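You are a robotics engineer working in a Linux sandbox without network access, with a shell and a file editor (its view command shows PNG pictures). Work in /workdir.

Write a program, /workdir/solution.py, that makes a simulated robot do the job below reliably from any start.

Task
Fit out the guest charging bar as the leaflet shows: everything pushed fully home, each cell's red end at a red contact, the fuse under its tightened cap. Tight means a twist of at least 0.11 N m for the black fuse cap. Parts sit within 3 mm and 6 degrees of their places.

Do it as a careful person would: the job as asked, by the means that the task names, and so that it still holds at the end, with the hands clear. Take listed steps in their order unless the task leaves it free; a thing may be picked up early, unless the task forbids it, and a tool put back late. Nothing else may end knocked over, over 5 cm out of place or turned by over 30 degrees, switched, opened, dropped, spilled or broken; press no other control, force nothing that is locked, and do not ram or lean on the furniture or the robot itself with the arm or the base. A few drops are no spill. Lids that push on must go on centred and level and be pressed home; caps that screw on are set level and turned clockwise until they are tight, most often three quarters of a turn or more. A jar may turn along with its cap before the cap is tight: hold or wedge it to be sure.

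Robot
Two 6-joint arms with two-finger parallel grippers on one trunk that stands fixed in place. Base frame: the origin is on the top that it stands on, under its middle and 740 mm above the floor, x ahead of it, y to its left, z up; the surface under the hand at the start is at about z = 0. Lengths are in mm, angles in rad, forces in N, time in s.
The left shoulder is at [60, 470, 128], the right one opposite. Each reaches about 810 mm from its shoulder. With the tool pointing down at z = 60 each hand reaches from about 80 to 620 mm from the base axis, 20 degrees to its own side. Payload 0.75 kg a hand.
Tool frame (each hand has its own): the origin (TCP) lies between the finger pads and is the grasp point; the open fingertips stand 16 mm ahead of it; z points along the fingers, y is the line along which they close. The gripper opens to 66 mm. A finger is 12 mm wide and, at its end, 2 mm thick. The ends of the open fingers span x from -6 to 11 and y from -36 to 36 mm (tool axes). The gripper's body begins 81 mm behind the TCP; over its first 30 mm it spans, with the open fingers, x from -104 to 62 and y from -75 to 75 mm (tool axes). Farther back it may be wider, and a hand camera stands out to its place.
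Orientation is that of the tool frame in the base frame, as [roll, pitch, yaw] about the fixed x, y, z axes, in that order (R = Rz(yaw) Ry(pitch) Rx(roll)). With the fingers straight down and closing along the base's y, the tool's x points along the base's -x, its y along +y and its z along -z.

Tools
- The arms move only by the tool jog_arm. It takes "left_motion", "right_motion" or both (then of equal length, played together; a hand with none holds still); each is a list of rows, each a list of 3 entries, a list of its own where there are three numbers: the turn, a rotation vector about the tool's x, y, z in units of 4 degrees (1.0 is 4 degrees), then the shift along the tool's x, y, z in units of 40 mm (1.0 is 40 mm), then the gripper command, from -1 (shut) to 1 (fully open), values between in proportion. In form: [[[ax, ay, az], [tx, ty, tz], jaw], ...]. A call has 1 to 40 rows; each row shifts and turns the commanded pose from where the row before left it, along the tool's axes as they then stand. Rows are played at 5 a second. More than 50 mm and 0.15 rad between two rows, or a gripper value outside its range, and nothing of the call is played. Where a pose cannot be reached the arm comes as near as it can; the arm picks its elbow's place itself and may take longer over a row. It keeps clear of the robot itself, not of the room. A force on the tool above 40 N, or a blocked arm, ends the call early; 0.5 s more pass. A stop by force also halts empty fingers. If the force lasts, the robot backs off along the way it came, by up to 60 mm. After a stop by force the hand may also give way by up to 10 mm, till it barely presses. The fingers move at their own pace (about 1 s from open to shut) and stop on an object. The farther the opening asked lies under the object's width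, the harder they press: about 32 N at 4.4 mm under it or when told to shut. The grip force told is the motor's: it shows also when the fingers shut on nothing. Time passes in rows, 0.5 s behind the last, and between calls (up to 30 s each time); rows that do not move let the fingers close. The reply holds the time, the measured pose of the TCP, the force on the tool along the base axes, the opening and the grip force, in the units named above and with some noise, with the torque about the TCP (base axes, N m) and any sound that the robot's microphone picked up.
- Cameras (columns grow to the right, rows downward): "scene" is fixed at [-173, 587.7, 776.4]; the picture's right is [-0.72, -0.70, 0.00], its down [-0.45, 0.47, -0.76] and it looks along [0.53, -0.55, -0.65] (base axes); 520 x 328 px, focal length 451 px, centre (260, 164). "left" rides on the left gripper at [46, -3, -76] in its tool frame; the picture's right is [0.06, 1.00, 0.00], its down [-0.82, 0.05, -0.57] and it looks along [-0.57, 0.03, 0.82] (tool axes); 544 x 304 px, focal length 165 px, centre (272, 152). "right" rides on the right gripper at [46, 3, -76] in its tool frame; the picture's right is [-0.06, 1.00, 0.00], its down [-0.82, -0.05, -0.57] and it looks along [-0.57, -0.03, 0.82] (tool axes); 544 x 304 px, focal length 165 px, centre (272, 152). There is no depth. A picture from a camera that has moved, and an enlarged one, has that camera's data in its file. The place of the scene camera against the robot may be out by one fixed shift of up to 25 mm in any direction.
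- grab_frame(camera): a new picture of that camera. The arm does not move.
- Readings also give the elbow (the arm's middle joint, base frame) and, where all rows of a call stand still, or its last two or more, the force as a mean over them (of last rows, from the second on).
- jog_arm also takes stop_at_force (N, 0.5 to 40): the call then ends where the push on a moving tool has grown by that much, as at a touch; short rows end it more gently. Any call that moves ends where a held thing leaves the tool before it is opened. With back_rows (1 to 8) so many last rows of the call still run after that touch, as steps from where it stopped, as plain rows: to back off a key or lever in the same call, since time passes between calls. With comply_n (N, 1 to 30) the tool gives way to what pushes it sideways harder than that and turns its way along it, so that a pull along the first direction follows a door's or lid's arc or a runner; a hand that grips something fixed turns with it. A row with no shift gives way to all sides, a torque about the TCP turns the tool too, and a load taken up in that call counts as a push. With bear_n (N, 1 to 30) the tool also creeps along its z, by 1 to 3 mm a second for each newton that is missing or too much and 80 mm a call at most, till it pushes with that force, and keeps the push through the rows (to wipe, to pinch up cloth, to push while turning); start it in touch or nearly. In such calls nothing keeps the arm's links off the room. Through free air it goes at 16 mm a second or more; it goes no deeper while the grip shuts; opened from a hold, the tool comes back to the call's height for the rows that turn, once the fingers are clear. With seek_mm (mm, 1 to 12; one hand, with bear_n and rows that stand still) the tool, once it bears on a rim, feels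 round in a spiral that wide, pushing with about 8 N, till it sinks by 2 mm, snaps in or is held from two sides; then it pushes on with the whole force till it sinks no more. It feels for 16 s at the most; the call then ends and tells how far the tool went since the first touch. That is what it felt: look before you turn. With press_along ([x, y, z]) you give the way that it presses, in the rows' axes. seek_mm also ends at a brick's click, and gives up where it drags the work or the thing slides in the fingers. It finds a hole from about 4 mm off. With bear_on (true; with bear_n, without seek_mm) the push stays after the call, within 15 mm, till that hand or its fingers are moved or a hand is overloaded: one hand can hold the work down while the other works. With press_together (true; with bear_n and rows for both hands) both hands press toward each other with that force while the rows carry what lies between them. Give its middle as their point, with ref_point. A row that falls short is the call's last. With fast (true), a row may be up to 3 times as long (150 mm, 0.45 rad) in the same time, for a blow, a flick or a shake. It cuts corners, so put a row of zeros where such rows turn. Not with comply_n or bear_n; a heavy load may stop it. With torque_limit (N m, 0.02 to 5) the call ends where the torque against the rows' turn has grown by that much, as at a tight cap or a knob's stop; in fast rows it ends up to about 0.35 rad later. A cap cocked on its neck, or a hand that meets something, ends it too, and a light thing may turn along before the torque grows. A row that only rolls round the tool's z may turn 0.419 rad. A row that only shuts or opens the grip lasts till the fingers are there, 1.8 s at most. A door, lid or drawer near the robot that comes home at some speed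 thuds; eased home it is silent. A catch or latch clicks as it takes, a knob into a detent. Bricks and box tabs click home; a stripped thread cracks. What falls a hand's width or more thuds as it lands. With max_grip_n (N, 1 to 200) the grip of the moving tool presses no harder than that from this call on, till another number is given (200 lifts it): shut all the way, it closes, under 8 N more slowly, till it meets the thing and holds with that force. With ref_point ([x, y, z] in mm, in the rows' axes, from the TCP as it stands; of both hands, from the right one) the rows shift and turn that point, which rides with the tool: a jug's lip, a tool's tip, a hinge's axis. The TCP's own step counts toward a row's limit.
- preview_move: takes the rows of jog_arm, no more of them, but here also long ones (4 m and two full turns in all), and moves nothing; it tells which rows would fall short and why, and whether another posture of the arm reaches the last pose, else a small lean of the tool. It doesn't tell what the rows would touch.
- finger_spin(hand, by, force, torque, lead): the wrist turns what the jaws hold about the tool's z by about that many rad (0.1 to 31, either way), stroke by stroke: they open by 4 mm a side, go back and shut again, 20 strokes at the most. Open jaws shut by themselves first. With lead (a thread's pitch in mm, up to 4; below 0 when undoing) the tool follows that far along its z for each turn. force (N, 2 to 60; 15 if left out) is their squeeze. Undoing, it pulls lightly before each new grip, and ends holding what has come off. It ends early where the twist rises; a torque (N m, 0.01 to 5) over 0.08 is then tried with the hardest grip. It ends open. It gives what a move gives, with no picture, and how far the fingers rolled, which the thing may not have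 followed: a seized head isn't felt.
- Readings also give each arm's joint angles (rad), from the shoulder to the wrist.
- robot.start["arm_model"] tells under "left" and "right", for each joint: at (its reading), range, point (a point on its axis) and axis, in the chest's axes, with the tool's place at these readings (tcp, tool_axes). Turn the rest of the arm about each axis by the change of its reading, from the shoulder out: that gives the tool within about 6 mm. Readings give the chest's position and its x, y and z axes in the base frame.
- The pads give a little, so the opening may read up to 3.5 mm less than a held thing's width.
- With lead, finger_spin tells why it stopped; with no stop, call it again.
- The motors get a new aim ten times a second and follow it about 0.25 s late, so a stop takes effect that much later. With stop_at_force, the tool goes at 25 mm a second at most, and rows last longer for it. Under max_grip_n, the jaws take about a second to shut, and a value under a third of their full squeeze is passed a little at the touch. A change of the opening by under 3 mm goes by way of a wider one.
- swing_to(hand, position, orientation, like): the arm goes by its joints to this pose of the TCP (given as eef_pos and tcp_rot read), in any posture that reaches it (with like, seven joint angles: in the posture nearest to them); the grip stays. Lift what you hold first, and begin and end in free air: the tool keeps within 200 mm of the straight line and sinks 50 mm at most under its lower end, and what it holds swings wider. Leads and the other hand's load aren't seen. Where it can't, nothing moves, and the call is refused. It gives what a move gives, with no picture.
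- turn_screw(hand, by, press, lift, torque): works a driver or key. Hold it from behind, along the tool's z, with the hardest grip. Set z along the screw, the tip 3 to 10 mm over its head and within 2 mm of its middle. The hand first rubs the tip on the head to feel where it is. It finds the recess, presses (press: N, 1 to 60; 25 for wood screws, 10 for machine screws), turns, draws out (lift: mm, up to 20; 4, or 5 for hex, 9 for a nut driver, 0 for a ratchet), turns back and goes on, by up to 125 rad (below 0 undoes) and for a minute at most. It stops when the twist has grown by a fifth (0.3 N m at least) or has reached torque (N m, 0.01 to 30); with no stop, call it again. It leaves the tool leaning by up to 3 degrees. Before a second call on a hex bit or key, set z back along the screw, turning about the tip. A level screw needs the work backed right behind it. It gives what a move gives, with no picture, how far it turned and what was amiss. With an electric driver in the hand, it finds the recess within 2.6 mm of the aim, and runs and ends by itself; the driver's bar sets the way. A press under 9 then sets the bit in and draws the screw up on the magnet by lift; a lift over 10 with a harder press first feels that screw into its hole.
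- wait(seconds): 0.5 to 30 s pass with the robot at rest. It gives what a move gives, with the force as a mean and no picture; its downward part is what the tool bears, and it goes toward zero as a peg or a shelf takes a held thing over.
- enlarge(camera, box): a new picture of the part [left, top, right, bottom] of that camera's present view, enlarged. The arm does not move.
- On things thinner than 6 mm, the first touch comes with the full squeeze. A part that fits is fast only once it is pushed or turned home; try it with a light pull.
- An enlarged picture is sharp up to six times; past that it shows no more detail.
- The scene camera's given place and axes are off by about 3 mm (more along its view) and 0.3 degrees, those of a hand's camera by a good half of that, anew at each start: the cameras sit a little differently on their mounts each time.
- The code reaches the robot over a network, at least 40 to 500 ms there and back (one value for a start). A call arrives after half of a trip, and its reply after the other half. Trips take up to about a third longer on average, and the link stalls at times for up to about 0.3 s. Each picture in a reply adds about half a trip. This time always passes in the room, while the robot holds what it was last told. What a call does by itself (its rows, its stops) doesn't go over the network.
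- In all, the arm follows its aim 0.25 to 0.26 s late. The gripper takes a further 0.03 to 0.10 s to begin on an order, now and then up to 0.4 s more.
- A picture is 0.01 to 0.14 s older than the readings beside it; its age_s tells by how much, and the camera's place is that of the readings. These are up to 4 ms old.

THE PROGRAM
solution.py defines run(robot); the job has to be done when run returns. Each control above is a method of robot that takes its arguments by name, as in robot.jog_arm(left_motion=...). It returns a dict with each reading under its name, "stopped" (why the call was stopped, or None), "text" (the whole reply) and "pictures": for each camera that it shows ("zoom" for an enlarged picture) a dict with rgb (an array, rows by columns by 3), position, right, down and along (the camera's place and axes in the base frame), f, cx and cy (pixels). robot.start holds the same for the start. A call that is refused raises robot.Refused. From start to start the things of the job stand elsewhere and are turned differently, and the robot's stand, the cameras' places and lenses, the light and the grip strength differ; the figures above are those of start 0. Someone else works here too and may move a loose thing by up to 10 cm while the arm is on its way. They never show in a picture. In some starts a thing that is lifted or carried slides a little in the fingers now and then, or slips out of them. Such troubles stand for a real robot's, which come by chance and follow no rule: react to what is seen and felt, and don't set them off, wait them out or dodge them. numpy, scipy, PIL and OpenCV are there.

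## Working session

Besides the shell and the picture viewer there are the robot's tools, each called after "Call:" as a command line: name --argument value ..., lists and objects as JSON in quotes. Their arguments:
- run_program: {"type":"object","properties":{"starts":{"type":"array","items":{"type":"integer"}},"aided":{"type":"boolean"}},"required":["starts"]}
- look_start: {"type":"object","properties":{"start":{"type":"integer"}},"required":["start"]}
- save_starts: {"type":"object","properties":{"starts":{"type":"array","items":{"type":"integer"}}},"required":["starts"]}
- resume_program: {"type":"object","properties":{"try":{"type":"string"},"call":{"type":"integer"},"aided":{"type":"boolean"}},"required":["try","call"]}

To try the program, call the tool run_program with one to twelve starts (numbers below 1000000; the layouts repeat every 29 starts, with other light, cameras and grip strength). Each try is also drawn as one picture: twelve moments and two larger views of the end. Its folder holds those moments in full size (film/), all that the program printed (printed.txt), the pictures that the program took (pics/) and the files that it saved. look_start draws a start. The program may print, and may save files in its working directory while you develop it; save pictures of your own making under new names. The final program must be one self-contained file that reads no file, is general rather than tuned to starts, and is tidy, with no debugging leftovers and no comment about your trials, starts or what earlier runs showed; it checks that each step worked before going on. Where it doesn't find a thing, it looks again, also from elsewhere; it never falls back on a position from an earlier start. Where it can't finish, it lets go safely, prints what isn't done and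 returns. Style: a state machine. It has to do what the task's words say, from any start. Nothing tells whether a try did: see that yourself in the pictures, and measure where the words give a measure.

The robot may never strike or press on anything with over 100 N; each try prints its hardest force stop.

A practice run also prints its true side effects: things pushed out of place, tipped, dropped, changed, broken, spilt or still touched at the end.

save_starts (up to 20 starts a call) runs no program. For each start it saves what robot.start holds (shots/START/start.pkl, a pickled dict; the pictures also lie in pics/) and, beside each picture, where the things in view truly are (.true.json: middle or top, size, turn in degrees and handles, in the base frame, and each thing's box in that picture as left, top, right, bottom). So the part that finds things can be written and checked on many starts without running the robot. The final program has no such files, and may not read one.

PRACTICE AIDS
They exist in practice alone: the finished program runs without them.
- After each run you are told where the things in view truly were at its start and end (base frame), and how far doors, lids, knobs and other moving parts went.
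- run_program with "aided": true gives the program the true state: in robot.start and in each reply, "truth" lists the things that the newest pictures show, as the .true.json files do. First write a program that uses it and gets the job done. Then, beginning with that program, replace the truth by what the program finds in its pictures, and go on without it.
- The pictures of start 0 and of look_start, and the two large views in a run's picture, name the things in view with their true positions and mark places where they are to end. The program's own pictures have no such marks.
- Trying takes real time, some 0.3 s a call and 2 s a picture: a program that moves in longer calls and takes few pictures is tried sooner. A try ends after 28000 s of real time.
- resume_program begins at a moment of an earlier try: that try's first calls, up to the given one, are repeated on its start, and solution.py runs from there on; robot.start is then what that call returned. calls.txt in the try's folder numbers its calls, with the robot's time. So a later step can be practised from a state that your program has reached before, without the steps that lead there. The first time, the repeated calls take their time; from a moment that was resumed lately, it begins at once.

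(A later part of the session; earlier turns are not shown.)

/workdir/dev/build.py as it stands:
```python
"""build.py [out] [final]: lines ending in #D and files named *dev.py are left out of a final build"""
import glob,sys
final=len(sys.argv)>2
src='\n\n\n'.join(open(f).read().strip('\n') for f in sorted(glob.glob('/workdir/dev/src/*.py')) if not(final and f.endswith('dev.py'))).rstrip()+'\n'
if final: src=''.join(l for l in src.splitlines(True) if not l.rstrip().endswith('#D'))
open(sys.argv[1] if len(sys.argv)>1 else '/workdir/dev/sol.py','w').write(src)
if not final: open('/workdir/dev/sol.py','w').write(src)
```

```bash
cd /workdir/dev; cat src/12_dev.py; cat dv.py; cat show.py; cat t_one.py; head -150 ../runs/032_start317/log.txt | cut -c1-200 | tail -100
```

```text
import pickle, time
np.set_printoptions(precision=2, suppress=True, linewidth=250)
def ps(T): return None if T is None else np.r_[T[:3, 3], Rotation.from_matrix(T[:3, :3]).as_euler('xyz') / DEG].round(1)
def dg(g): return np.r_[g[:3], g[3:] / DEG].round(1)
class Dev:
    n = 0; clock = 0; f = None; job = None
    def begin(s, robot):
        s.r = robot; s.start = robot.start; s.Refused = robot.Refused; s.f = open('log.txt', 'w'); s.p = open('rec.pkl', 'wb')
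        s.old = None
        if robot.start['clock'] > 1:
            import sys, glob; sys.path.insert(0, '/workdir/dev'); import rec
            d, n = open('/workdir/dev/resume.txt').read().split(); L = rec.load('/workdir/runs/' + d)
            s.start = L[0][2]; s.old = [x[2] for x in L if x[0] == 'put' and x[1] == int(n) and x[2][0] == 'state'][-1]; s.log('resumed', d, s.old[1:3])
        pickle.dump(('start', {}, s.start), s.p)
        return s
    def resume(s, J, state):
        if s.old is None: return state
        restore(J, s.old[3]); J.part = J.scene.parts[s.old[2]]; J.part.setbacks = 0; J.surveys = 1
        for a in J.rig.arms: a.reply = s.r.start; a.read = a.read_pose()
        return State.CHOOSE
    def log(s, *a):
        if s.f: print(f'[{s.n} {s.clock:.0f}s]', *(f'{x:.2f}' if isinstance(x, (float, np.floating)) else ' '.join(str(x).split()) for x in a), file=s.f, flush=True)
    def put(s, *a):
        if s.f: pickle.dump(('put', s.n, a), s.p); s.p.flush()
    def world(s):
        sc = s.job.scene
        return dict(bar=sc.bar, block=sc.block, leaflets=sc.leaflets, clutter=[c.points for c in sc.clutter],
                    parts=[(p.frame, p.seated, p.setbacks, p.failures, p.ruled_out) for p in sc.parts],
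                    arms=[{k: getattr(a, k) for k in ('offsets', 'stand', 'mount', 'told_mount', 'white', 'sag', 'commanded', 'read', 'jaw')} for a in s.job.rig.arms])
    def state(s, state):
        p = s.job.part
        s.log('==', state.name, p and p.name, f'cpu {time.process_time():.0f}'); s.put('state', state.name, p and s.job.scene.parts.index(p), s.world())
    def views(s, tag, views, *items):
        if s.f:
            ps_ = s.job.scene.parts
            s.put('views', tag, [(v.picture['n'], v.f, v.centre, v.camera, v.white, [c[1] for c in v.covers]) for v in views],
                  [(ps_.index(p) if isinstance(p, Part) else p, T) for p, T in items])
    def __getattr__(s, name):
        fn = getattr(s.r, name)
        def w(**k):
            r = fn(**k); s.n += 1; s.clock = r.get('clock', s.clock)
            if r.get('truth'): s.truth = r['truth']
            if r.get('heard'): s.log('HEARD', r['heard'])
            if r.get('stopped'): s.log('STOPPED', r['stopped'])
            pickle.dump((name, k, {a: b for a, b in r.items() if a != 'pictures'}), s.p); s.p.flush(); return r
        return w
D = Dev()


def restore(J, W):
    sc = J.scene; sc.bar, sc.block, sc.leaflets = W['bar'], W['block'], W['leaflets']; sc.clutter = [Shape([Solid(p)]) for p in W['clutter']]
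    for p, w in zip(sc.parts, W['parts']): p.frame, p.seated, p.setbacks, p.failures, p.ruled_out = w
    for a, w in zip(J.rig.arms, W['arms']): a.__dict__.update(w)


import os; os.environ['OPENBLAS_NUM_THREADS']='1'
import warnings; warnings.simplefilter("ignore")
import sys,pickle,glob,time,json; sys.path.insert(0,'/workdir/dev')
from sol import *
np.set_printoptions(precision=2,suppress=True,linewidth=200)
def cam_of(p): 
    R=np.array([p['right'],p['down'],p['along']]).T; u,_,vt=np.linalg.svd(R); return pose(p['position'],u@vt)
def tool_of(r,h): return pose(r[h+'_eef_pos'],Rotation.from_euler('xyz',r[h+'_tcp_rot']).as_matrix())
def draw(view,items,scale=1,gamma=0.7,text='',others=(),crop=None):
    im=(255*(view.rgb[...,::-1]/255.)**gamma).astype('uint8'); im=cv2.resize(im,None,fx=scale,fy=scale,interpolation=cv2.INTER_CUBIC)
    for shape,T in items:
        eye=apply(inv(T),view.camera[:3,3]); px=norm(np.clip(eye,shape.low,shape.high)-eye)/view.f
        P=apply(T,shape.outline(eye,max(px*4/scale,0.2)).points); P=P[view.shows(P,others)]
        for u in (view.project(P)[0]+0.5)*scale-0.5: cv2.circle(im,(int(round(u[0]*8)),int(round(u[1]*8))),5,(255,255,0) if shape.solids[0].colour not in('teal','blue','green') else (255,0,255),-1,cv2.LINE_AA,3)
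    if crop is not None:
        c=(view.project(apply(items[0][1],items[0][0].centre))[0]*scale); im=cv2.getRectSubPix(im,(crop,crop),(float(int(c[0]))+.5,float(int(c[1]))+.5))
    cv2.putText(im,text,(3,14),0,0.45,(0,255,255),1,cv2.LINE_AA)
    return im
def sheet(ims,cols=3,out='/tmp/m.jpg'):
    h=max(i.shape[0] for i in ims);w=max(i.shape[1] for i in ims); M=np.zeros((h*((len(ims)+cols-1)//cols),w*cols,3),'uint8')
    for k,i in enumerate(ims): M[k//cols*h:k//cols*h+i.shape[0],k%cols*w:k%cols*w+i.shape[1]]=i
    cv2.imwrite(out,M,[1,92])
def ps(T): return np.r_[T[:3,3],Rotation.from_matrix(T[:3,:3]).as_euler('xyz')/DEG]
def dg(g): return np.r_[g[:3],g[3:]/DEG]
def fit_dims(build,P,free,items,rounds=4,reach=0.8,sig=1.0):
    """items: list of [views, T, prior|None]; bundle-adjust the named dimensions."""
    from scipy.spatial import cKDTree
    P=dict(P)
    for it in range(rounds):
        S=build(**P); pieces=S.solids+S.marks
        dS=[]
        for k in free:
            S2=build(**{**P,k:P[k]+0.01}); dS.append([(b.points-a.points)/0.01 for a,b in zip(pieces,S2.solids+S2.marks)])
        n=len(free); H=np.eye(n)/sig**2; g=np.zeros(n); sup=[]
        for item in items:
            views,T,prior=item[:3]
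            f=fit_shape(views,S,T,[reach*1.5,reach],prior); item[1]=T=f.frame; sup.append(f.support)
            A=np.zeros((6+n,6+n)); b=np.zeros(6+n); A[:6,:6]+=np.eye(6)*1e-3
            if prior is not None: A[:6,:6]+=prior[1]; b[:6]+=prior[1]@gap(prior[0],T)
            for v in views:
                sc=Scan(v,S,T,reach)
                if sc.count<6: continue
                off,m=sc.match(np.zeros(sc.count),sc.reach*0.6); J=np.zeros((sc.count,n)); pull=sc.jacobian[:,:3]@T[:3,:3]
                for o in np.unique(sc.line.owners):
                    r=np.flatnonzero(sc.line.owners==o); V=pieces[o].points
                    d=V[None]-sc.line.points[r][:,None]; t=(d*sc.line.tangents[r][:,None]).sum(-1); e=norm(d-t[...,None]*sc.line.tangents[r][:,None])
                    i=np.argmin(e+1e3*(t>0),1); j=np.argmin(e+1e3*(t<=0),1); a=np.arange(len(r)); w=(-t[a,i]/(t[a,j]-t[a,i]+1e-9))[:,None]
                    for k in range(n): J[r,k]=((dS[k][o][i]*(1-w)+dS[k][o][j]*w)*pull[r]).sum(1)
                R=np.hstack([sc.jacobian,J]); w=m*np.maximum(sc.weights,0.5); A+=R.T@(R*w[:,None]); b+=R.T@(off*w)
            K=A[6:,:6]@np.linalg.inv(A[:6,:6]); H+=A[6:,6:]-K@A[:6,6:]; g+=b[6:]-K@b[:6]
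        d=np.linalg.solve(H,g); sd=np.sqrt(np.diag(np.linalg.inv(H)))
        for k,x in zip(free,d): P[k]+=x
    print(' '.join(f'{k}={P[k]:.2f}({s:.2f})' for k,s in zip(free,sd)),'sup',np.array(sup) if len(sup)<16 else np.percentile(sup,[0,25,50,100]))
    return P
def views_of(d):
    import rec
    out=[]
    for x in rec.load(d):
        if x[0]=='put' and x[2][0]=='view':
            _,tag,pic,cam,white,cov,tool,op,items=x[2]
            v=View(pic,cam,white,list(zip((FINGER,FINGER_MIRRORED),cov))); v.tag,v.n,v.tool,v.op,v.items=tag,x[1],tool,op,items; out.append(v)
    return out
def survey_of(s):
    d=sorted(glob.glob(f'/workdir/runs/*_start{s}/survey.pkl'))[-1]; D=pickle.load(open(d,'rb')); out=[]
    for tag,side,tool,pic,op in D['views']:
        _,_,mount,white=D['arms'][side]; v=View(pic,tool@mount,white,fingers(inv(mount),op)); v.tag=tag; v.side=side; out.append(v)
    return D,out
def truth_of(s):
    out={}
    for c in ('scene','left','right'):
        for t in json.load(open(f'/workdir/shots/{s%29}/pics/000_{c}.true.json'))['things']: out[(t['name'],round(t['centre'][0]/10))]=t
    return list(out.values())
TN={'fuse':'ceramic fuse','fuse cap':'black fuse cap'}
def rundir(s): return sorted(glob.glob(f'/workdir/runs/*_start{s}'))[-1] if '_' not in str(s) else '/workdir/runs/'+s
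@functools.cache
def picfiles(s):
    import rec
    L=[x for x in rec.load(rundir(s)) if x[0]!='put']
    return dict(zip([k for k,x in enumerate(L) if x[0]=='enlarge'][::-1],sorted(glob.glob(rundir(s)+'/pics/*_zoom.png'),key=lambda f:-int(os.path.basename(f).split('_')[0]))))
@functools.cache
def puts(s):
    import rec
    return [(x[1],)+x[2] for x in rec.load(rundir(s)) if x[0]=='put']
def mkviews(s,vs):
    out=[]
    for n,f,c,cam,white,cov in vs:
        rgb=cv2.imread(picfiles(s)[n])[...,::-1].copy()
        out.append(View(dict(rgb=rgb,f=f,cx=c[0]+.5,cy=c[1]+.5,n=n),cam,white,list(zip((FINGER,FINGER_MIRRORED),cov))))
    return out
class Fake: Refused=KeyError
def job_at(s,n):
    """the Job as it was at the last state change up to call n"""
    import rec
    L=rec.load(rundir(s)); r=Fake(); r.start=L[0][2]; J=Job(r)
    _,name,k,W=[x[2] for x in L if x[0]=='put' and x[2][0]=='state' and x[1]<=n][-1]
    restore(J,W); J.part=J.scene.parts[k]; return J
"""show.py start cols scale sel...   sel = call number | a-b | tag ; draws logged views with their fits"""
from dv import *
s=sys.argv[1]; cols=int(sys.argv[2]); scale=float(sys.argv[3]); P=Scene().parts; ims=[]
for sel in sys.argv[4:]:
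    if sel.startswith('@'): s=sel[1:]; continue
    raw=sel.endswith('r') and sel[0].isdigit(); sel=sel[:-1] if raw else sel
    for x in puts(s):
        if x[1]!='views': continue
        n,_,tag,vs,items=x
        if (sel[0].isdigit() and int(sel.split('-')[0])<=n<=int(sel.split('-')[-1])) or sel==tag or sel==f'{tag}{items[0][0]}':
            it=[(BAR if k=='bar' else P[k].shape,T) for k,T in items if T is not None]
            for v in mkviews(s,vs):
                ot=[(it[0][0],shifted(it[0][1],unit(it[0][1][:3,3]-v.camera[:3,3])*8))] if len(it)==2 else []
                ims.append(draw(v,[] if raw else it,scale,text=f'{s} {v.picture["n"]} {tag}',others=ot))
sheet(ims,cols); print(len(ims))
from t_plan import *
s=sys.argv[1]
for n in sys.argv[2:]:
    J=job_at(s,int(n)); J.part.setbacks=0; J.part.failures=[]; p=J.part; t=time.time()
    try: st=J.plan()
    except Setback as e: print(n,e); continue
    if st is State.LOCATE: print('aside',J.part.name); continue
    L=J.leg; T=p.frame@L.grip.tool
    print(n,ps(p.frame),'w',L.grip.width,'tilt',round(L.grip.tilt/DEG),'cost',round(L.grip.cost,1),'room',room_cost(T,L.grip.width,J.scene.things(p),4),'goal',ps(L.goal),L.seats,round(time.time()-t,1))
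[70 157s] near [ 1.2 1.1 -4. -0.1 0.1 0. ] 0.44 0.28 46.55 1.00
[72 159s] near [ 0.4 -0.7 0.1 -0.1 0.2 -0. ] 0.49 0.82 36.93 1.00
[72 159s] == GRIP fuse cpu 36
[73 162s] miss 18 [-0.35 -1.36 -0.45] [3.0, 0.7, 10.8]
[76 166s] miss 0 [-2.68 1.29 -5.89] [-10.0, -12.8, 21.0]
[76 166s] SETBACK the fingers met something
[76 166s] == RECOVER fuse cpu 36
[77 169s] == CHOOSE fuse cpu 36
[77 169s] == LOCATE fuse cpu 36
[81 174s] located [ 423.3 -169.6 3.1 -90. 1.2 -90.5] [0.45 0.47 0.45] 1.00 moved [ 1.3 -0.4 3.9 -0. -0.3 -0. ]
[81 174s] == PLAN fuse cpu 39
[81 174s] leg right w 32 tilt -180.00 tool [ 439.2 -175.3 16.7 -180. -1.2 89.5] goal [ 184. -170. 3.1 -90. 0. 90. ] False
[81 174s] == APPROACH fuse cpu 45
[84 187s] near [ 0.2 0.6 -1.4 0. 0.8 0. ] 0.53 0.83 35.79 1.00
[86 189s] near [ 0.1 -0.2 0.2 0. 0.2 -0. ] 0.53 0.00 0.00 1.00
[86 189s] == GRIP fuse cpu 46
[89 194s] miss 18 [-1.92 -2.14 -8. ] [-0.3, 0.7, 26.9]
[89 194s] SETBACK the fingers met something
[89 194s] == RECOVER fuse cpu 46
[90 197s] == CHOOSE fuse cpu 46
[90 197s] == LOCATE fuse cpu 46
[94 202s] located [ 405.4 -169.6 3.1 -89.6 -5.7 -90. ] [0.22 0.38 0.47] 1.00 moved [-18.1 -0.4 1.2 -0. -1.3 0.5]
[94 202s] == PLAN fuse cpu 48
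[94 202s] leg right w 32 tilt -180.00 tool [ 421.3 -174.5 16.3 179.6 -9.3 90.1] goal [ 184. -170. 3.1 -90. -15. 90. ] False
[94 202s] == APPROACH fuse cpu 54
[97 214s] near [ 0.8 0.5 -4.4 -0.1 1.6 0.3] 0.42 0.24 48.65 1.00
[99 216s] near [ 1.1 -0.4 -1. -0.1 -2.2 -0.4] 0.46 0.81 36.18 1.00
[99 216s] == GRIP fuse cpu 54
[100 219s] miss 18 [0.42 0.4 3.46] [11.9, 8.3, -1.9]
[100 219s] SETBACK the fingers met something
[100 219s] == RECOVER fuse cpu 54
[101 222s] == CHOOSE fuse cpu 54
[101 222s] == LOCATE fuse cpu 54
[105 227s] located [ 420.5 -169.4 4.3 90. -36.6 89.3] [0.44 0.42 0.47] 1.00 moved [13.2 0. 6.6 0. 0.9 -0.7]
[105 227s] == PLAN fuse cpu 56
[105 227s] leg right w 32 tilt -180.00 tool [ 436.4 -172.1 18.1 -180. 21.6 -90.7] goal [181.9 -72. 3.1 90. -15. -60. ] False
[105 227s] == APPROACH fuse cpu 62
[108 245s] near [ 0.3 0.4 0.8 0. -1.1 -0.3] 0.47 0.47 88.16 1.00
[110 247s] near [-0.1 -0. -0.7 -0.1 -0.1 -0.2] 0.47 0.50 87.75 1.00
[110 247s] == GRIP fuse cpu 62
[111 250s] miss 18 [ 0.67 -0.96 -0.91] [2.7, 0.8, 4.3]
[114 254s] miss 0 [-2.06 2.13 -1.97] [-2.6, -8.7, 9.2]
[114 254s] SETBACK the fingers met something
[114 254s] == RECOVER fuse cpu 62
[115 257s] == CHOOSE fuse cpu 62
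[115 257s] == LOCATE fuse cpu 62
[119 262s] located [ 463.2 -168.1 4.6 90. 53.8 -90. ] [0.35 0.27 0.47] 1.00 moved [ 42.6 0.9 0.1 0.1 -125.5 -126.7]
[119 262s] == PLAN fuse cpu 64
[119 262s] leg right w 32 tilt -180.00 tool [ 447.2 -171.2 18.2 -180. 23.8 -90. ] goal [ 184. -170. 3.1 90. 30. -90. ] False
[119 262s] == APPROACH fuse cpu 71
[122 274s] near [ 0.8 0.5 0.3 -0. -0.1 -0.2] 0.49 0.49 87.97 1.00
[124 276s] near [ 0.5 -0.6 -0. -0. 0.1 0. ] 0.49 0.50 88.31 1.00
[124 276s] == GRIP fuse cpu 71
[127 281s] miss 18 [1.18 0.59 0.6 ] [11.2, 5.5, -2.6]
[130 286s] miss 0 [-4.01 2.29 -1.84] [9.8, -0.2, 1.6]
[130 286s] SETBACK the fingers met something
[130 286s] == RECOVER fuse cpu 71
[131 289s] == CHOOSE fuse cpu 71
[131 289s] == LOCATE fuse cpu 71
[135 294s] located [ 430.3 -169.7 8.2 -90. 65.3 -90. ] [0.41 0.44 0.21] 1.00 moved [ -34.3 -1.4 3.4 0. -9.6 -179.6]
[135 294s] == PLAN fuse cpu 73
[135 294s] leg right w 32 tilt -180.00 tool [ 446.3 -180.1 17.1 180. 50.3 -90. ] goal [ 183.5 -165.9 3.1 -90. 15. 105. ] False
[135 294s] == APPROACH fuse cpu 74
[138 304s] near [ 0.6 0.8 -3.4 0.2 0.1 0.1] 0.43 0.50 51.40 1.00
[140 306s] near [ 0.4 0.3 -0.7 0.2 -0. 0.1] 0.34 0.15 39.62 1.00
[140 306s] SETBACK it is no longer there
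[140 306s] == RECOVER fuse cpu 74
[141 310s] == CHOOSE fuse cpu 74
[141 310s] == LOCATE fuse cpu 74
[145 315s] located [ 417.4 -168.1 3.9 90. -23.5 89.8] [0.42 0.53 0. ] 1.00 moved [-13.5 0.8 -0.9 -0. -0.1 -0.3]
[145 315s] == PLAN fuse cpu 75
[145 315s] leg right w 32 tilt -180.00 tool [ 433.4 -172.9 17. 180. -8.5 89.8] goal [ 184. -170. 3.1 90. -15. -90. ] False
[145 315s] == APPROACH fuse cpu 82
[148 332s] near [-1.1 1.3 -0.7 -0. -0.4 -0.6] 0.32 0.31 41.20 1.00
[150 335s] near [-0.2 0. -0.2 -0. -0. 0.4] 0.30 0.00 0.00 1.00
[150 335s] == GRIP fuse cpu 82
[153 340s] miss 18 [-2.22 -0.34 -6.61] [4.2, -2.1, 23.9]
[153 340s] SETBACK the fingers met something
[153 340s] == RECOVER fuse cpu 82
[154 343s] == CHOOSE fuse cpu 82
[154 343s] == LOCATE fuse cpu 82
[158 353s] located [ 447.9 -171.6 7.4 -90. -66. 89.8] [0.49 0.47 0.49] 1.00 moved [ 31.8 -4.9 4.5 -0.5 -151.1 -97. ]
[158 353s] == PLAN fuse cpu 85
[158 353s] leg right w 32 tilt -180.00 tool [ 431.9 -173.9 21.2 180. 21. -90.2] goal [ 184. -170. 3.1 -90. -45. 90. ] False
[158 353s] == APPROACH fuse cpu 86
[161 362s] near [-0.2 2.2 -0.3 -0.1 0.7 0.6] 0.48 0.47 88.28 1.00
[163 364s] near [-0.3 -0.5 -0.1 0.1 0.3 0.3] 0.47 0.43 88.06 1.00
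[163 364s] == GRIP fuse cpu 86
[166 369s] miss 18 [-2.4 -0.89 -1.3 ] [9.0, 6.0, 3.7]
[169 374s] miss 0 [-0.08 0.99 0.22] [-2.3, -5.0, 6.2]
[170 378s] opening 0.80 of 32 miss [-1. 0.31 0.92] 30.40
[171 379s] SETBACK the fingers did not close on it as planned
[171 379s] == RECOVER fuse cpu 86
[172 382s] == CHOOSE fuse cpu 86
[172 382s] == LOCATE fuse cpu 86
[176 387s] located [ 413.9 -168.3 6. -90.9 39.5 -90.4] [0.35 0.39 0.44] 1.00 moved [-33.6 1.6 -0.9 1.7 88.2 156.1]
[176 387s] == PLAN fuse cpu 89
[176 387s] leg right w 32 tilt -180.00 tool [ 430. -177.8 16. 178.8 54.5 -90.8] goal [181.9 -72. 3.1 -90. -15. 120. ] False
[176 387s] == APPROACH fuse cpu 95
[179 400s] near [-0.9 2.3 -2.1 -0. 0.2 0.2] 0.17 0.10 88.22 1.00
```

```bash
cd /workdir/dev; cat src/25_things.py; cat src/60_scene.py
```

```text
# ---------------------------------------------------------------- the things
# A part's frame has its origin where it is seated, z up and x along the line of its pins.

PLATE_TOP, PITCH, HOLDER_Y, HOLDER_TOP = 40.0, 88.0, -240.0, 47.2
BLOCK_TOP = 24.0
ALONG_X, ALONG_Y = turn(EY * 90 * DEG), turn(EX * 90 * DEG)

FINGER = Shape([
    Solid(np.vstack([rectangle(11.5, 2, 16, 2.75, 1), [[20, 4.5, -38], [20, 19, -38]], rectangle(45, 16.5, -55, -2.5, 14.75)])),
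    Solid(np.array([[x, y, z] for y in (4.5, 23)
                    for x, z in ((19, -39), (27, -44), (31, -53), (24, -62), (24, -81), (-25, -81), (-25, -55))]))])
FINGER_MIRRORED = Shape([Solid(solid.points * (1, -1, 1)) for solid in FINGER.solids])


def fingers(tool, opening):
    """The two fingers as (shape, pose)."""
    return [(FINGER, tool @ pose(EY * opening / 2)), (FINGER_MIRRORED, tool @ pose(-EY * opening / 2))]


def bar_shape():
    """The bar, from the table under its middle socket, with y away from the fuse holder."""
    sockets = PITCH * np.arange(-2, 3)
    solids = [Solid(box(83.6, (y - 41.65, y + 41.65), (PLATE_TOP - 3.6, PLATE_TOP), 1.8), "white", 1.0, LIGHT_INSIDE)
              for y in sockets]
    solids += [Solid(box(90, (-277, 222), (0, PLATE_TOP - 4)), weight=0),
               Solid(lathe([(7.3, PLATE_TOP - 4), (7.3, HOLDER_TOP - 0.1)], y=HOLDER_Y), weight=0),
               Solid(box(24, (-299, 244), (0, 7)), weight=0), Solid(box((45, 75), (-266, -246), (0, 22)), weight=0)]
    marks = [Mark(circle(24.66, PLATE_TOP, y=y, count=72), (EZ,), DARK_LINE, 1.5) for y in sockets]
    marks += [Mark(circle(2.65, PLATE_TOP, y=y + pin), (EZ,), DARK_INSIDE, 2.0) for y in sockets for pin in (-9.5, 9.5)]
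    return Shape(solids, marks + [Mark(circle(7.55, HOLDER_TOP, y=HOLDER_Y), (EZ,), LIGHT_INSIDE, 2.0)])


def round_pins():
    return [Solid(lathe([(2, 0), (2, -17), (1.4, -18.5), (0.3, -19)], x=x, count=12), weight=0.5) for x in (-9.5, 9.5)]


def usb_plug():
    return [Solid(box(12, 4.5, (-9, 0)))]


def usb_charger_shape(colour):
    port = Mark(rectangle(14.1, 6.4, 40), (EZ,), LIGHT_LINE, 2.0) if colour == "black" \
        else Mark(rectangle(13.3, 5.7, 40), (EZ,), DARK_INSIDE, 2.0)
    return Shape([Solid(box(38, 26, (0, 40), 4), colour)] + round_pins(), [port])


def adaptor_shape():
    slots = [Mark(rectangle(3.4, 8.5, 28, x=x), (EZ,), LIGHT_LINE, 1.5) for x in (-6.35, 6.35)]
    return Shape([Solid(box(38, 36, (0, 28), 4), "red")] + round_pins(), slots)


def flat_pin_shape():
    pins = [Solid(box((x - 0.75, x + 0.75), 6.3, (-16, 0)), weight=0.5) for x in (-6.35, 6.35)]
    return Shape([Solid(box(28, 28, (0, 30), 4), "blue")] + pins, [Mark(rectangle(12.2, 5, 30), (EZ,), DARK_INSIDE, 2.0)])


def blank_shape():
    return Shape([Solid(lathe([(18, 0), (18, 2.5)]), "green"), Solid(box(26, 5, (0.5, 19), 2), "green")] + round_pins(),
                 [rim(18, 2.5, weight=0.4)])


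def cell_charger_shape():
    solids = [Solid(box(62, 50, (0, 24), 3.2), "grey")] + round_pins()
    for y in (-12.5, 12.5):
        solids += [Solid(box((26.3, 29.1), (y - 6, y + 6), (24, 37.6)), "red", 1.5),
                   Solid(box((-29.1, -26.3), (y - 6, y + 6), (24, 37.6)), weight=0.5)]
        for xs in ((14.3, 20.2), (-20.2, -14.3)):
            solids += [Solid(box(xs, (y + near, y + far), (24, top)), "black", 0.7, DARK_INSIDE)
                       for near, far, top in ((7.65, 10.1, 33), (-10.1, -7.65, 33), (-10.1, 10.1, 26))]
    return Shape(solids)


def night_light_shape():
    bulb = lathe([(7, 20), (12.6, 27.6), (14, 36), (9.8, 45.7), (3.9, 49.6), (0.2, 50)])
    return Shape([Solid(bulb, "yellow"), Solid(box(20, 12, (0, 20), 2), "white")] + usb_plug())


def fan_shape():
    marks = [rim(21, 6 * side, side, 0.5, ALONG_Y) for side in (-1, 1)]
    marks += [Mark(circle(18.8, 6 * side) @ ALONG_Y.T, (ALONG_Y @ EZ * side,), STEP, 0.4) for side in (-1, 1)]
    for mark in marks:
        mark.points = mark.points + 49.2 * EZ
    head = lathe([(21, -6), (21, 6)]) @ ALONG_Y.T + 49.2 * EZ
    return Shape([Solid(head, "teal"), Solid(box(20, 12, (0, 29.7), 2), "teal")] + usb_plug(), marks)


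def cell_shape():
    """A cell from its middle, with z toward the red end."""
    return Shape([Solid(lathe([(7, -24.9), (7.18, -24.7), (7.18, 14.2)]), "purple"),
                  Solid(lathe([(7.18, 14.2), (7.18, 23.85), (7, 24.05)]), "red"), Solid(lathe([(3.1, 24), (3.1, 25.25)]), weight=0)],
                 [Mark(circle(5.75, -25.25), (-EZ,), STEP, 1.5), Mark(circle(3.1, 25.25), (EZ,))])


def cap_shape():
    return Shape([Solid(lathe([(11.85, 0), (11.85, 22)]), "black"), Solid(lathe([(11.5, 22), (11, 26)]), "black")],
                 [rim(11, 26, weight=0.3), Mark(circle(8, 0), (-EZ,), DARK_INSIDE)])


def fuse_shape():
    bands = [Mark(circle(3.15, z), (circle(1, 0),)) for z in (6.3, 25.7)]
    return Shape([Solid(lathe([(3.1, 0), (3.1, 32)]))], [rim(3.1, 32, weight=0.5), rim(3.1, 0, -1, 0.5)] + bands)


def leaflet_shape():
    face = np.array([(-97, 210, 1), (-97, -210, 1), (53, -210, 265), (53, 210, 265)], float)
    outward = unit(np.cross(face[1] - face[0], face[2] - face[1]))
    return Shape([Solid(np.vstack([face - 0.3 * outward, [(97, 210, 0), (97, -210, 0)]]), weight=0)],
                 [Mark(face, (outward,), LIGHT_INSIDE)])


def block_shape():
    """The block in which parts are kept, with the cradles for the cells."""
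    cradles = [Solid(box((x + 7.65 * side, x + 10.4 * side), (y - 3, y + 3), (BLOCK_TOP, 35)), weight=0)
               for x, y, side in itertools.product((12, 50), (-162.3, -127.7), (-1, 1))]
    return Shape([Solid(box(136, 450, (3, BLOCK_TOP)), "wood"), Solid(box(136, 450, (0, 3)), weight=0)] + cradles)


BAR, BLOCK, LEAFLET = bar_shape(), block_shape(), leaflet_shape()
TRUNK = Shape([Solid(lathe([(radius, 0), (radius, top)], count=8)) for radius, top in ((56, 45), (45, 95), (28, 600))])



# ---------------------------------------------------------------- the parts and their grips

PAD_X = 2.75
AROUND = range(0, 180, 15)


@dataclass
class Grip:
    """A way to hold a part."""
    tool: np.ndarray        # the tool's pose in the part's frame
    width: float
    cost: float             # how little it is liked
    seats: bool = False     # whether it can seat the part
    rounded: bool = False   # whether the part can twist between the pads

    def variants(self):
        """The grip itself, and shifted or turned so little that the pads still hold."""
        pads = pose((PAD_X, 0, 12))
        for roll, yaw, shift in itertools.product((0, 9, -9, 18, -18), (0, 10, -10), (0, 2.5, -2.5)):
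            change = pose(shift * EX, turn(np.array([roll, 0, yaw]) * DEG))
            yield Grip(self.tool @ pads @ change @ inv(pads), self.width + (abs(roll) > 10),
                       self.cost + (roll / 10) ** 2 + (yaw / 10) ** 2 + abs(shift) / 4)

    @property
    def tilt(self):
        """The fingers' angle to the part's z; positive with the camera on the side of the pins."""
        return np.arctan2(-self.tool[2, 0], -self.tool[2, 2])


def grips_across(bearings, width, height, beyond=6.0, cost=0.0, tilts=range(-130, 131, 10), pad=PAD_X, aside=(0, 0),
                 seats=True, rounded=False):
    """Grips that close square to the part's z on a point at that height, with the fingertips reaching somewhat beyond it."""
    grips = []
    for bearing, side, tilt in itertools.product(bearings, (1, -1), tilts):
        closing = turn(EZ * bearing * DEG) @ EX * side
        axes = axes_from(turn(-closing * tilt * DEG) @ -EZ, closing)
        grips.append(Grip(pose((*aside, height), axes) @ pose((-pad, 0, beyond - 16)), width, cost, seats, rounded))
    return grips


def grips_lengthwise(low, high, beyond, cost=2.0, bearings=range(0, 360, 15), aside=(0, 0)):
    """Grips that close along the part's z, to get it out of a narrow place."""
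    axes = [axes_from(turn(EZ * bearing * DEG) @ EX, side * EZ) for bearing in bearings for side in (1, -1)]
    return [Grip(pose((*aside, (low + high) / 2), each) @ pose((-PAD_X, 0, beyond - 16)), high - low, cost) for each in axes]


@dataclass(eq=False)
class Fitting:
    """How a part goes into its seat."""
    depth: float        # how far past their first meeting it is surely in
    slant: float        # how far the hand may lean, in degrees
    forces: tuple       # the pushes that are tried, in N
    snaps: bool = True
    last: float = 18.0  # the hardest push after the snap


PLUG, USB, CLIP = Fitting(3.5, 81, (8, 16, 23, 29)), Fitting(2.2, 81, (8, 13, 18), last=14), Fitting(3.5, 31, (5, 10, 14))
DROP, SCREW = Fitting(3.5, 81, (4,), snaps=False), Fitting(2.0, 1, (4,), snaps=False)


@dataclass(eq=False)
class Part:
    """A part, its seat on its host or on the bar, and what is known of it so far."""
    name: str
    shape: Shape
    folds: int                  # how often it looks alike in a turn about its z; 0 is always
    patch: tuple                # the colour and size by which it is spotted
    grips: list
    rests: list                 # the ways up, in its own axes, in which it can be set on the table
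    slot: np.ndarray            # its pose in the block when it is kept there
    seat: np.ndarray
    entry: float                # its height over the seat where the two first meet
    play: float                 # how far aside it may be there and still go in
    host: "Part" = None
    fitting: Fitting = PLUG
    best_tilt: float = 0.0      # the grip's tilt that shows the camera best how it meets its seat
    least_support: float = 0.3  # what a close look must show of its edges
    frame: np.ndarray = None
    seated: bool = False
    setbacks: int = 0
    stopovers: int = 0
    doubts: int = 0             # how often it was seen not quite home
    sounds: str = ""            # what was heard as it was seated
    failures: list = field(default_factory=list)    # poses of the tool at which a grip did not serve
    ruled_out: list = field(default_factory=list)   # places where a close look did not show it

    def __post_init__(self):
        self.grips = [grip for grip in self.grips
                      if self.shape.distance(apply(grip.tool, both_fingers(INNER_FACE, grip.width))).min() > 0]

    def templates(self):
        return Templates(self.shape, self.folds)

    @property
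    def middle(self):
        return apply(self.frame, self.shape.centre)

    def rule_out(self):
        """Forget the part's pose, and look for it elsewhere first."""
        self.ruled_out, self.frame = self.ruled_out[-3:] + [self.middle * (1, 1, 0) + 25 * EZ], None

    def nearest_alike(self, frame, other):
        """Of the poses that look like the first, the one nearest to the other."""
        between = frame[:3, :3].T @ other[:3, :3]
        angle = np.arctan2(between[1, 0] - between[0, 1], between[0, 0] + between[1, 1])
        return frame @ spin(round(angle * self.folds / (2 * np.pi)) * 2 * np.pi / self.folds if self.folds else angle)

    def turned(self, frame, axes):
        """The pose turned about the middle of the part's body, along its own axes."""
        body = self.shape.solids[0].points.mean(0) if self.folds else self.shape.centre
        return frame @ pose(body, axes) @ pose(-body)

    def squared(self, frame):
        """The nearest pose that stands or lies flat."""
        upward = frame[2, :3]
        sides = np.eye(3) if self.folds else np.array([EZ, unit(upward * (1, 1, 0))])
        side = sides[np.argmax(np.abs(sides @ upward))]
        return self.turned(frame, turn_between(side * np.sign(side @ upward), upward))

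    def mistakable(self, frame):
        """Poses that have nearly the same outline."""
        quarters = [EX * 2] + ([EZ, 2 * EZ, EX, -EX, EY, -EY] if self.folds else [])
        return [self.turned(frame, turn(quarter * np.pi / 2)) for quarter in quarters]


def leaflet_parts():
    """The parts in the order of the leaflet."""
    def socket(number):
        return pose((0, (3 - number) * PITCH, PLATE_TOP)) @ spin(90 * DEG)

    def slot(x, y):
        return pose((x, y, BLOCK_TOP)) @ spin(90 * DEG)

    def box_grips(length, width, heights, beyond=6.0):
        return [grip for k, height in enumerate(heights) for bearing, size, cost in ((0, length, 0), (90, width, 0.2))
                for grip in grips_across([bearing], size, height, beyond, cost + 0.2 * k)]

    def beside_pins(height, distance=5):
        return grips_lengthwise(0, height, 0, 4.0, range(45, 136, 15), (0, -distance)) \
            + grips_lengthwise(0, height, 0, 4.0, range(225, 316, 15), (0, distance))

    grips = grips_across(AROUND, 6.3, 27, 3.5, tilts=range(-40, 41, 10)) + grips_lengthwise(0, 32, 2.3, 7.0) \
        + grips_across(AROUND, 6.3, 23, -1.8, 1.0, (-50, 50)) + grips_across(AROUND, 6.3, 16, 2.3, 1.0, (-90, 90))
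    fuse = Part("fuse", fuse_shape(), 0, ("white", 9), grips, [EX], pose((0, -205, 4)), pose((0, HOLDER_Y, 29)), 18, 0.8, fitting=DROP)

    grips = grips_across(AROUND, 24, 16, tilts=[0], pad=0) + grips_lengthwise(0, 26, 2, 4.0) \
        + grips_across(AROUND, 24, 13, 4, 0.5, (-150, -142, -90, -38, -30, -15, 15, 30, 38, 90, 142, 150)) \
        + grips_across(AROUND, 24, 16, 3, 4.0, (-58, -48, 48, 58), seats=False)
    cap = Part("fuse cap", cap_shape(), 0, ("black", 24), grips, [EZ, EX], None, pose((0, HOLDER_Y, 40)), 8, 0.8,
               fitting=SCREW, least_support=0.38)

    grips = grips_across([90], 5, 12) + grips_across([0], 26, 13.5, 3, 1.2) + grips_across([0], 36, 1.25, 4, 2.0, seats=False)
    blank = Part("green blanking plug", blank_shape(), 2, ("green", 30), grips, [EZ], slot(-30, -140), socket(5), 19, 1.5)

    grips = grips_across([90], 50, 13) + grips_across([0], 62, 15, 3, 4.0) + beside_pins(24, 10) \
        + [grip for x in (-17.25, 17.25) for grip in grips_across([90], 45.2, 29, 3, 3.0, (-20, 0, 20), seats=False, aside=(x, 0))] \
        + [grip for x in (-18, 18) for grip in grips_across([90], 50, 15, 3, 2.0, range(-120, 121, 30), seats=False, aside=(x, 0))]
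    silver = Part("silver battery charger", cell_charger_shape(), 1, ("red", 9), grips, [EZ, EX, -EX], slot(-30, -50), socket(4), 19, 1.5)

    grips = grips_across(AROUND, 14.4, 0, 4, tilts=(-120, -105, -90, -75, -60, 60, 75, 90, 105, 120)) \
        + [grip for along in (-16, -7, 7, 16) for grip in grips_across(AROUND, 14.4, along, 4, 0.5, (-90, 90))] \
        + grips_lengthwise(-25.25, 25.25, 3)
    cells = [Part("purple cell", cell_shape(), 0, ("purple", 20), grips, [EX], None, pose((0, y, 33.2), ALONG_X), 11.6, 1.1, silver, CLIP)
             for y in (-12.5, 12.5)]

    grips = box_grips(38, 36, (15, 20)) + beside_pins(28)
    red = Part("red travel adaptor", adaptor_shape(), 2, ("red", 36), grips, [EX, EY, EZ], slot(-30, 40), socket(3), 19, 1.5)

    grips = box_grips(38, 26, (22, 30)) + beside_pins(40)
    black, white = (Part(colour + " USB charger", usb_charger_shape(colour), 2, (colour, 34), grips, [EX, EY], slot(-30, y),
                         socket(number), 19, 1.5, least_support=0.48) for colour, y, number in (("black", 115, 2), ("white", 190, 1)))

    grips = box_grips(28, 28, (16, 22)) + beside_pins(30)
    blue = Part("blue flat-pin charger", flat_pin_shape(), 2, ("blue", 28), grips, [EX, EY], slot(38, -5), pose(28 * EZ), 16, 1.0, red,
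                best_tilt=20 * DEG)

    grips = grips_across([90], 12, 16) + grips_across([0], 20, 11, 3) + grips_across([0], 42, 49, 3, 1.5)
    fan = Part("teal mini fan", fan_shape(), 2, ("teal", 28), grips, [EY], slot(38, 75), pose(40 * EZ), 9, 0.6, black, USB, 35 * DEG)

    grips = box_grips(20, 12, (10,), 3) + grips_across(range(0, 180, 30), 28, 35.5, 5, 0.8, rounded=True) + grips_lengthwise(-9, 50, 4)
    light = Part("yellow night light", night_light_shape(), 2, ("yellow", 26), grips, [unit((0, 1, 0.26))], slot(38, 155), pose(40 * EZ),
                 9, 0.6, white, USB, 30 * DEG)
    return [fuse, cap, blank, silver, *cells, red, black, white, blue, fan, light]


# ---------------------------------------------------------------- the room

def edge_points(corners, spacing):
    """Points along a closed polygon."""
    return np.vstack([np.linspace(a, b, int(norm(b - a) / spacing) + 2)[:-1] for a, b in zip(corners, np.roll(corners, -1, 0))])


def finger_points():
    sections = [(16, -3, 8.5, 0, 2), (-38, -20, 20, 4.5, 19), (-55, -25, 31, 4.5, 23), (-81, -25, 25, 4.5, 23)]
    rings = []
    for z in (16, 12, 7, 1, -6, -14, -23, -33, -44, -55, -68):
        low, high, inner, outer = (np.interp(-z, [-s[0] for s in sections], [s[k] for s in sections]) for k in range(1, 5))
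        rings.append(edge_points(rectangle(high - low, outer - inner, z, (low + high) / 2, (inner + outer) / 2), 8 - z / 8))
    return np.vstack(rings)


def body_points():
    half = [(62, 25), (32, 75), (-35, 75), (-104, 28)]
    outline = np.array([(x, y, 0.0) for x, y in half + [(x, -y) for x, y in half[::-1]]])
    rings = [edge_points(outline * size, 14) - 80 * EZ for size in (0.2, 0.4, 0.6, 0.8, 1)]
    rings += [edge_points(outline, 18) - z * EZ for z in (100, 125)]
    return np.vstack(rings + [circle(12, -72, 46, count=6), lathe([(55, -155), (45, -190), (40, -230)], count=10)])


FINGER_POINTS, BODY_POINTS = finger_points(), body_points()
FINGER_TIP = FINGER_POINTS[FINGER_POINTS[:, 2] > 10]
INNER_FACE = np.array([(x, 0.2 + 0.03 * back, 16 - back) for back in range(0, 55, 3)
                       for x in np.linspace(-3 - 0.33 * back, 8.5 + 0.23 * back, 7)])


def both_fingers(points, opening):
    one = points + EY * opening / 2
    return np.vstack([one, one * (1, -1, 1)])


def clearance(points, things, enough=25.0):
    """The least distance of the points from the table and the things, up to enough."""
    least = min(points[:, 2].min(), enough)
    low, high = points.min(0), points.max(0)
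    for shape, frame in things:
        middle = apply(frame, shape.centre)
        if norm(np.clip(middle, low, high) - middle) < shape.radius + least:
            local = (points - frame[:3, 3]) @ frame[:3, :3]
            near = np.maximum(shape.low - local, local - shape.high).max(1) < least
            if near.any():
                least = min(least, float(shape.distance(local[near]).min()))
    return least


class Scene:
    """Where everything is believed to be."""

    def __init__(self):
        self.bar = self.block = None
        self.leaflets, self.clutter = [], []
        self.parts = leaflet_parts()

    @property
    def loose(self):
        return [part for part in self.parts if not part.seated]

    def things(self, *without):
        """All but some parts or shapes, as (shape, pose)."""
        fixed = [(BAR, self.bar), (BLOCK, self.block), (TRUNK, np.eye(4))] + [(LEAFLET, frame) for frame in self.leaflets]
        fixed += [(shape, np.eye(4)) for shape in self.clutter]
        loose = [(part.shape, part.frame) for part in self.parts if part not in without]
        return [(shape, frame) for shape, frame in fixed + loose if frame is not None and shape not in without]

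    def base_of(self, part):
        """What the part is seated on, as (shape, pose)."""
        return (BAR, self.bar) if part.host is None else (part.host.shape, part.host.frame)

    def seat_of(self, part):
        return self.base_of(part)[1] @ part.seat

    def places_of(self, part):
        """The poses in which the part reaches into something else."""
        return [base @ place for base, place in ((self.base_of(part)[1], part.seat), (self.block, part.slot))
                if base is not None and place is not None]
```

```bash
cd /workdir/dev; head -50 ../runs/032_start317/log.txt | cut -c1-200 | tail -30; python3 build.py; python3 show.py 032_start317 2 1.3 46 46r
```

```text
[42 73s] found white USB charger [ 456.2 385.1 13. -90. 0. -121.3] 0.68 1.00
[42 73s] found fuse [ 428.1 -145.3 3.9 -0. -0. 0.1] 0.51 1.00
[42 73s] == CHOOSE fuse cpu 24
[42 73s] == LOCATE fuse cpu 24
[46 103s] located [ 448.7 -161.5 23.4 -90. 44.4 89.9] [0.54 0.54 0.5 ] 0.89 moved [ 20.6 -16.2 19.5 -0.2 -90. 0. ]
[46 103s] == PLAN fuse cpu 27
[46 103s] leg right w 6.30 tilt -50.00 tool [ 418.3 -166. 39.8 159.9 38.2 167.1] goal [ 184. -170. 3.1 -90. 60. 90. ] False
[46 103s] == APPROACH fuse cpu 29
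[50 120s] near [ 0.4 -1.2 -0.6 0. 0.2 -0.3] 0.41 0.08 47.88 1.00
[50 120s] SETBACK it is no longer there
[50 120s] == RECOVER fuse cpu 29
[50 120s] == CHOOSE fuse cpu 29
[50 120s] == LOCATE fuse cpu 29
[54 127s] located [ 451.1 -170.4 3.1 -90. 7.4 89.4] [0.58 0.51 0.51] 1.00 moved [ 2.4 -8.9 -20.3 0. -0. -0.4]
[54 127s] == PLAN fuse cpu 31
[54 127s] leg right w 32 tilt -180.00 tool [ 435. -177.3 16. 180. -7.6 89.4] goal [ 183.5 -165.9 3.1 -90. 15. 105. ] False
[54 127s] == APPROACH fuse cpu 32
[57 134s] near [-1. 1.3 -4.9 -0.1 -0.3 0.1] 0.46 0.22 46.64 1.00
[59 136s] near [-0.3 -0.2 -0.1 -0.1 0.3 0.1] 0.45 0.80 38.16 1.00
[59 136s] == GRIP fuse cpu 32
[60 138s] miss 18 [-0.1 0.65 -0.83] [2.6, 1.3, 3.7]
[62 142s] miss 0 [-0.78 1.69 -6.67] [-21.0, -19.1, 19.1]
[62 142s] SETBACK the fingers met something
[62 142s] == RECOVER fuse cpu 32
[63 145s] == CHOOSE fuse cpu 32
[63 145s] == LOCATE fuse cpu 32
[67 149s] located [ 420.5 -169.7 3.1 90. 7.4 89.6] [0.48 0.47 0.47] 1.00 moved [-29.3 -0.3 5. -0.1 -7.4 179.7]
[67 149s] == PLAN fuse cpu 35
[67 149s] leg right w 32 tilt -180.00 tool [ 436.4 -176.8 16. -180. -7.6 89.6] goal [ 184. -170. 3.1 90. 15. -90. ] False
[67 149s] == APPROACH fuse cpu 36
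4
```

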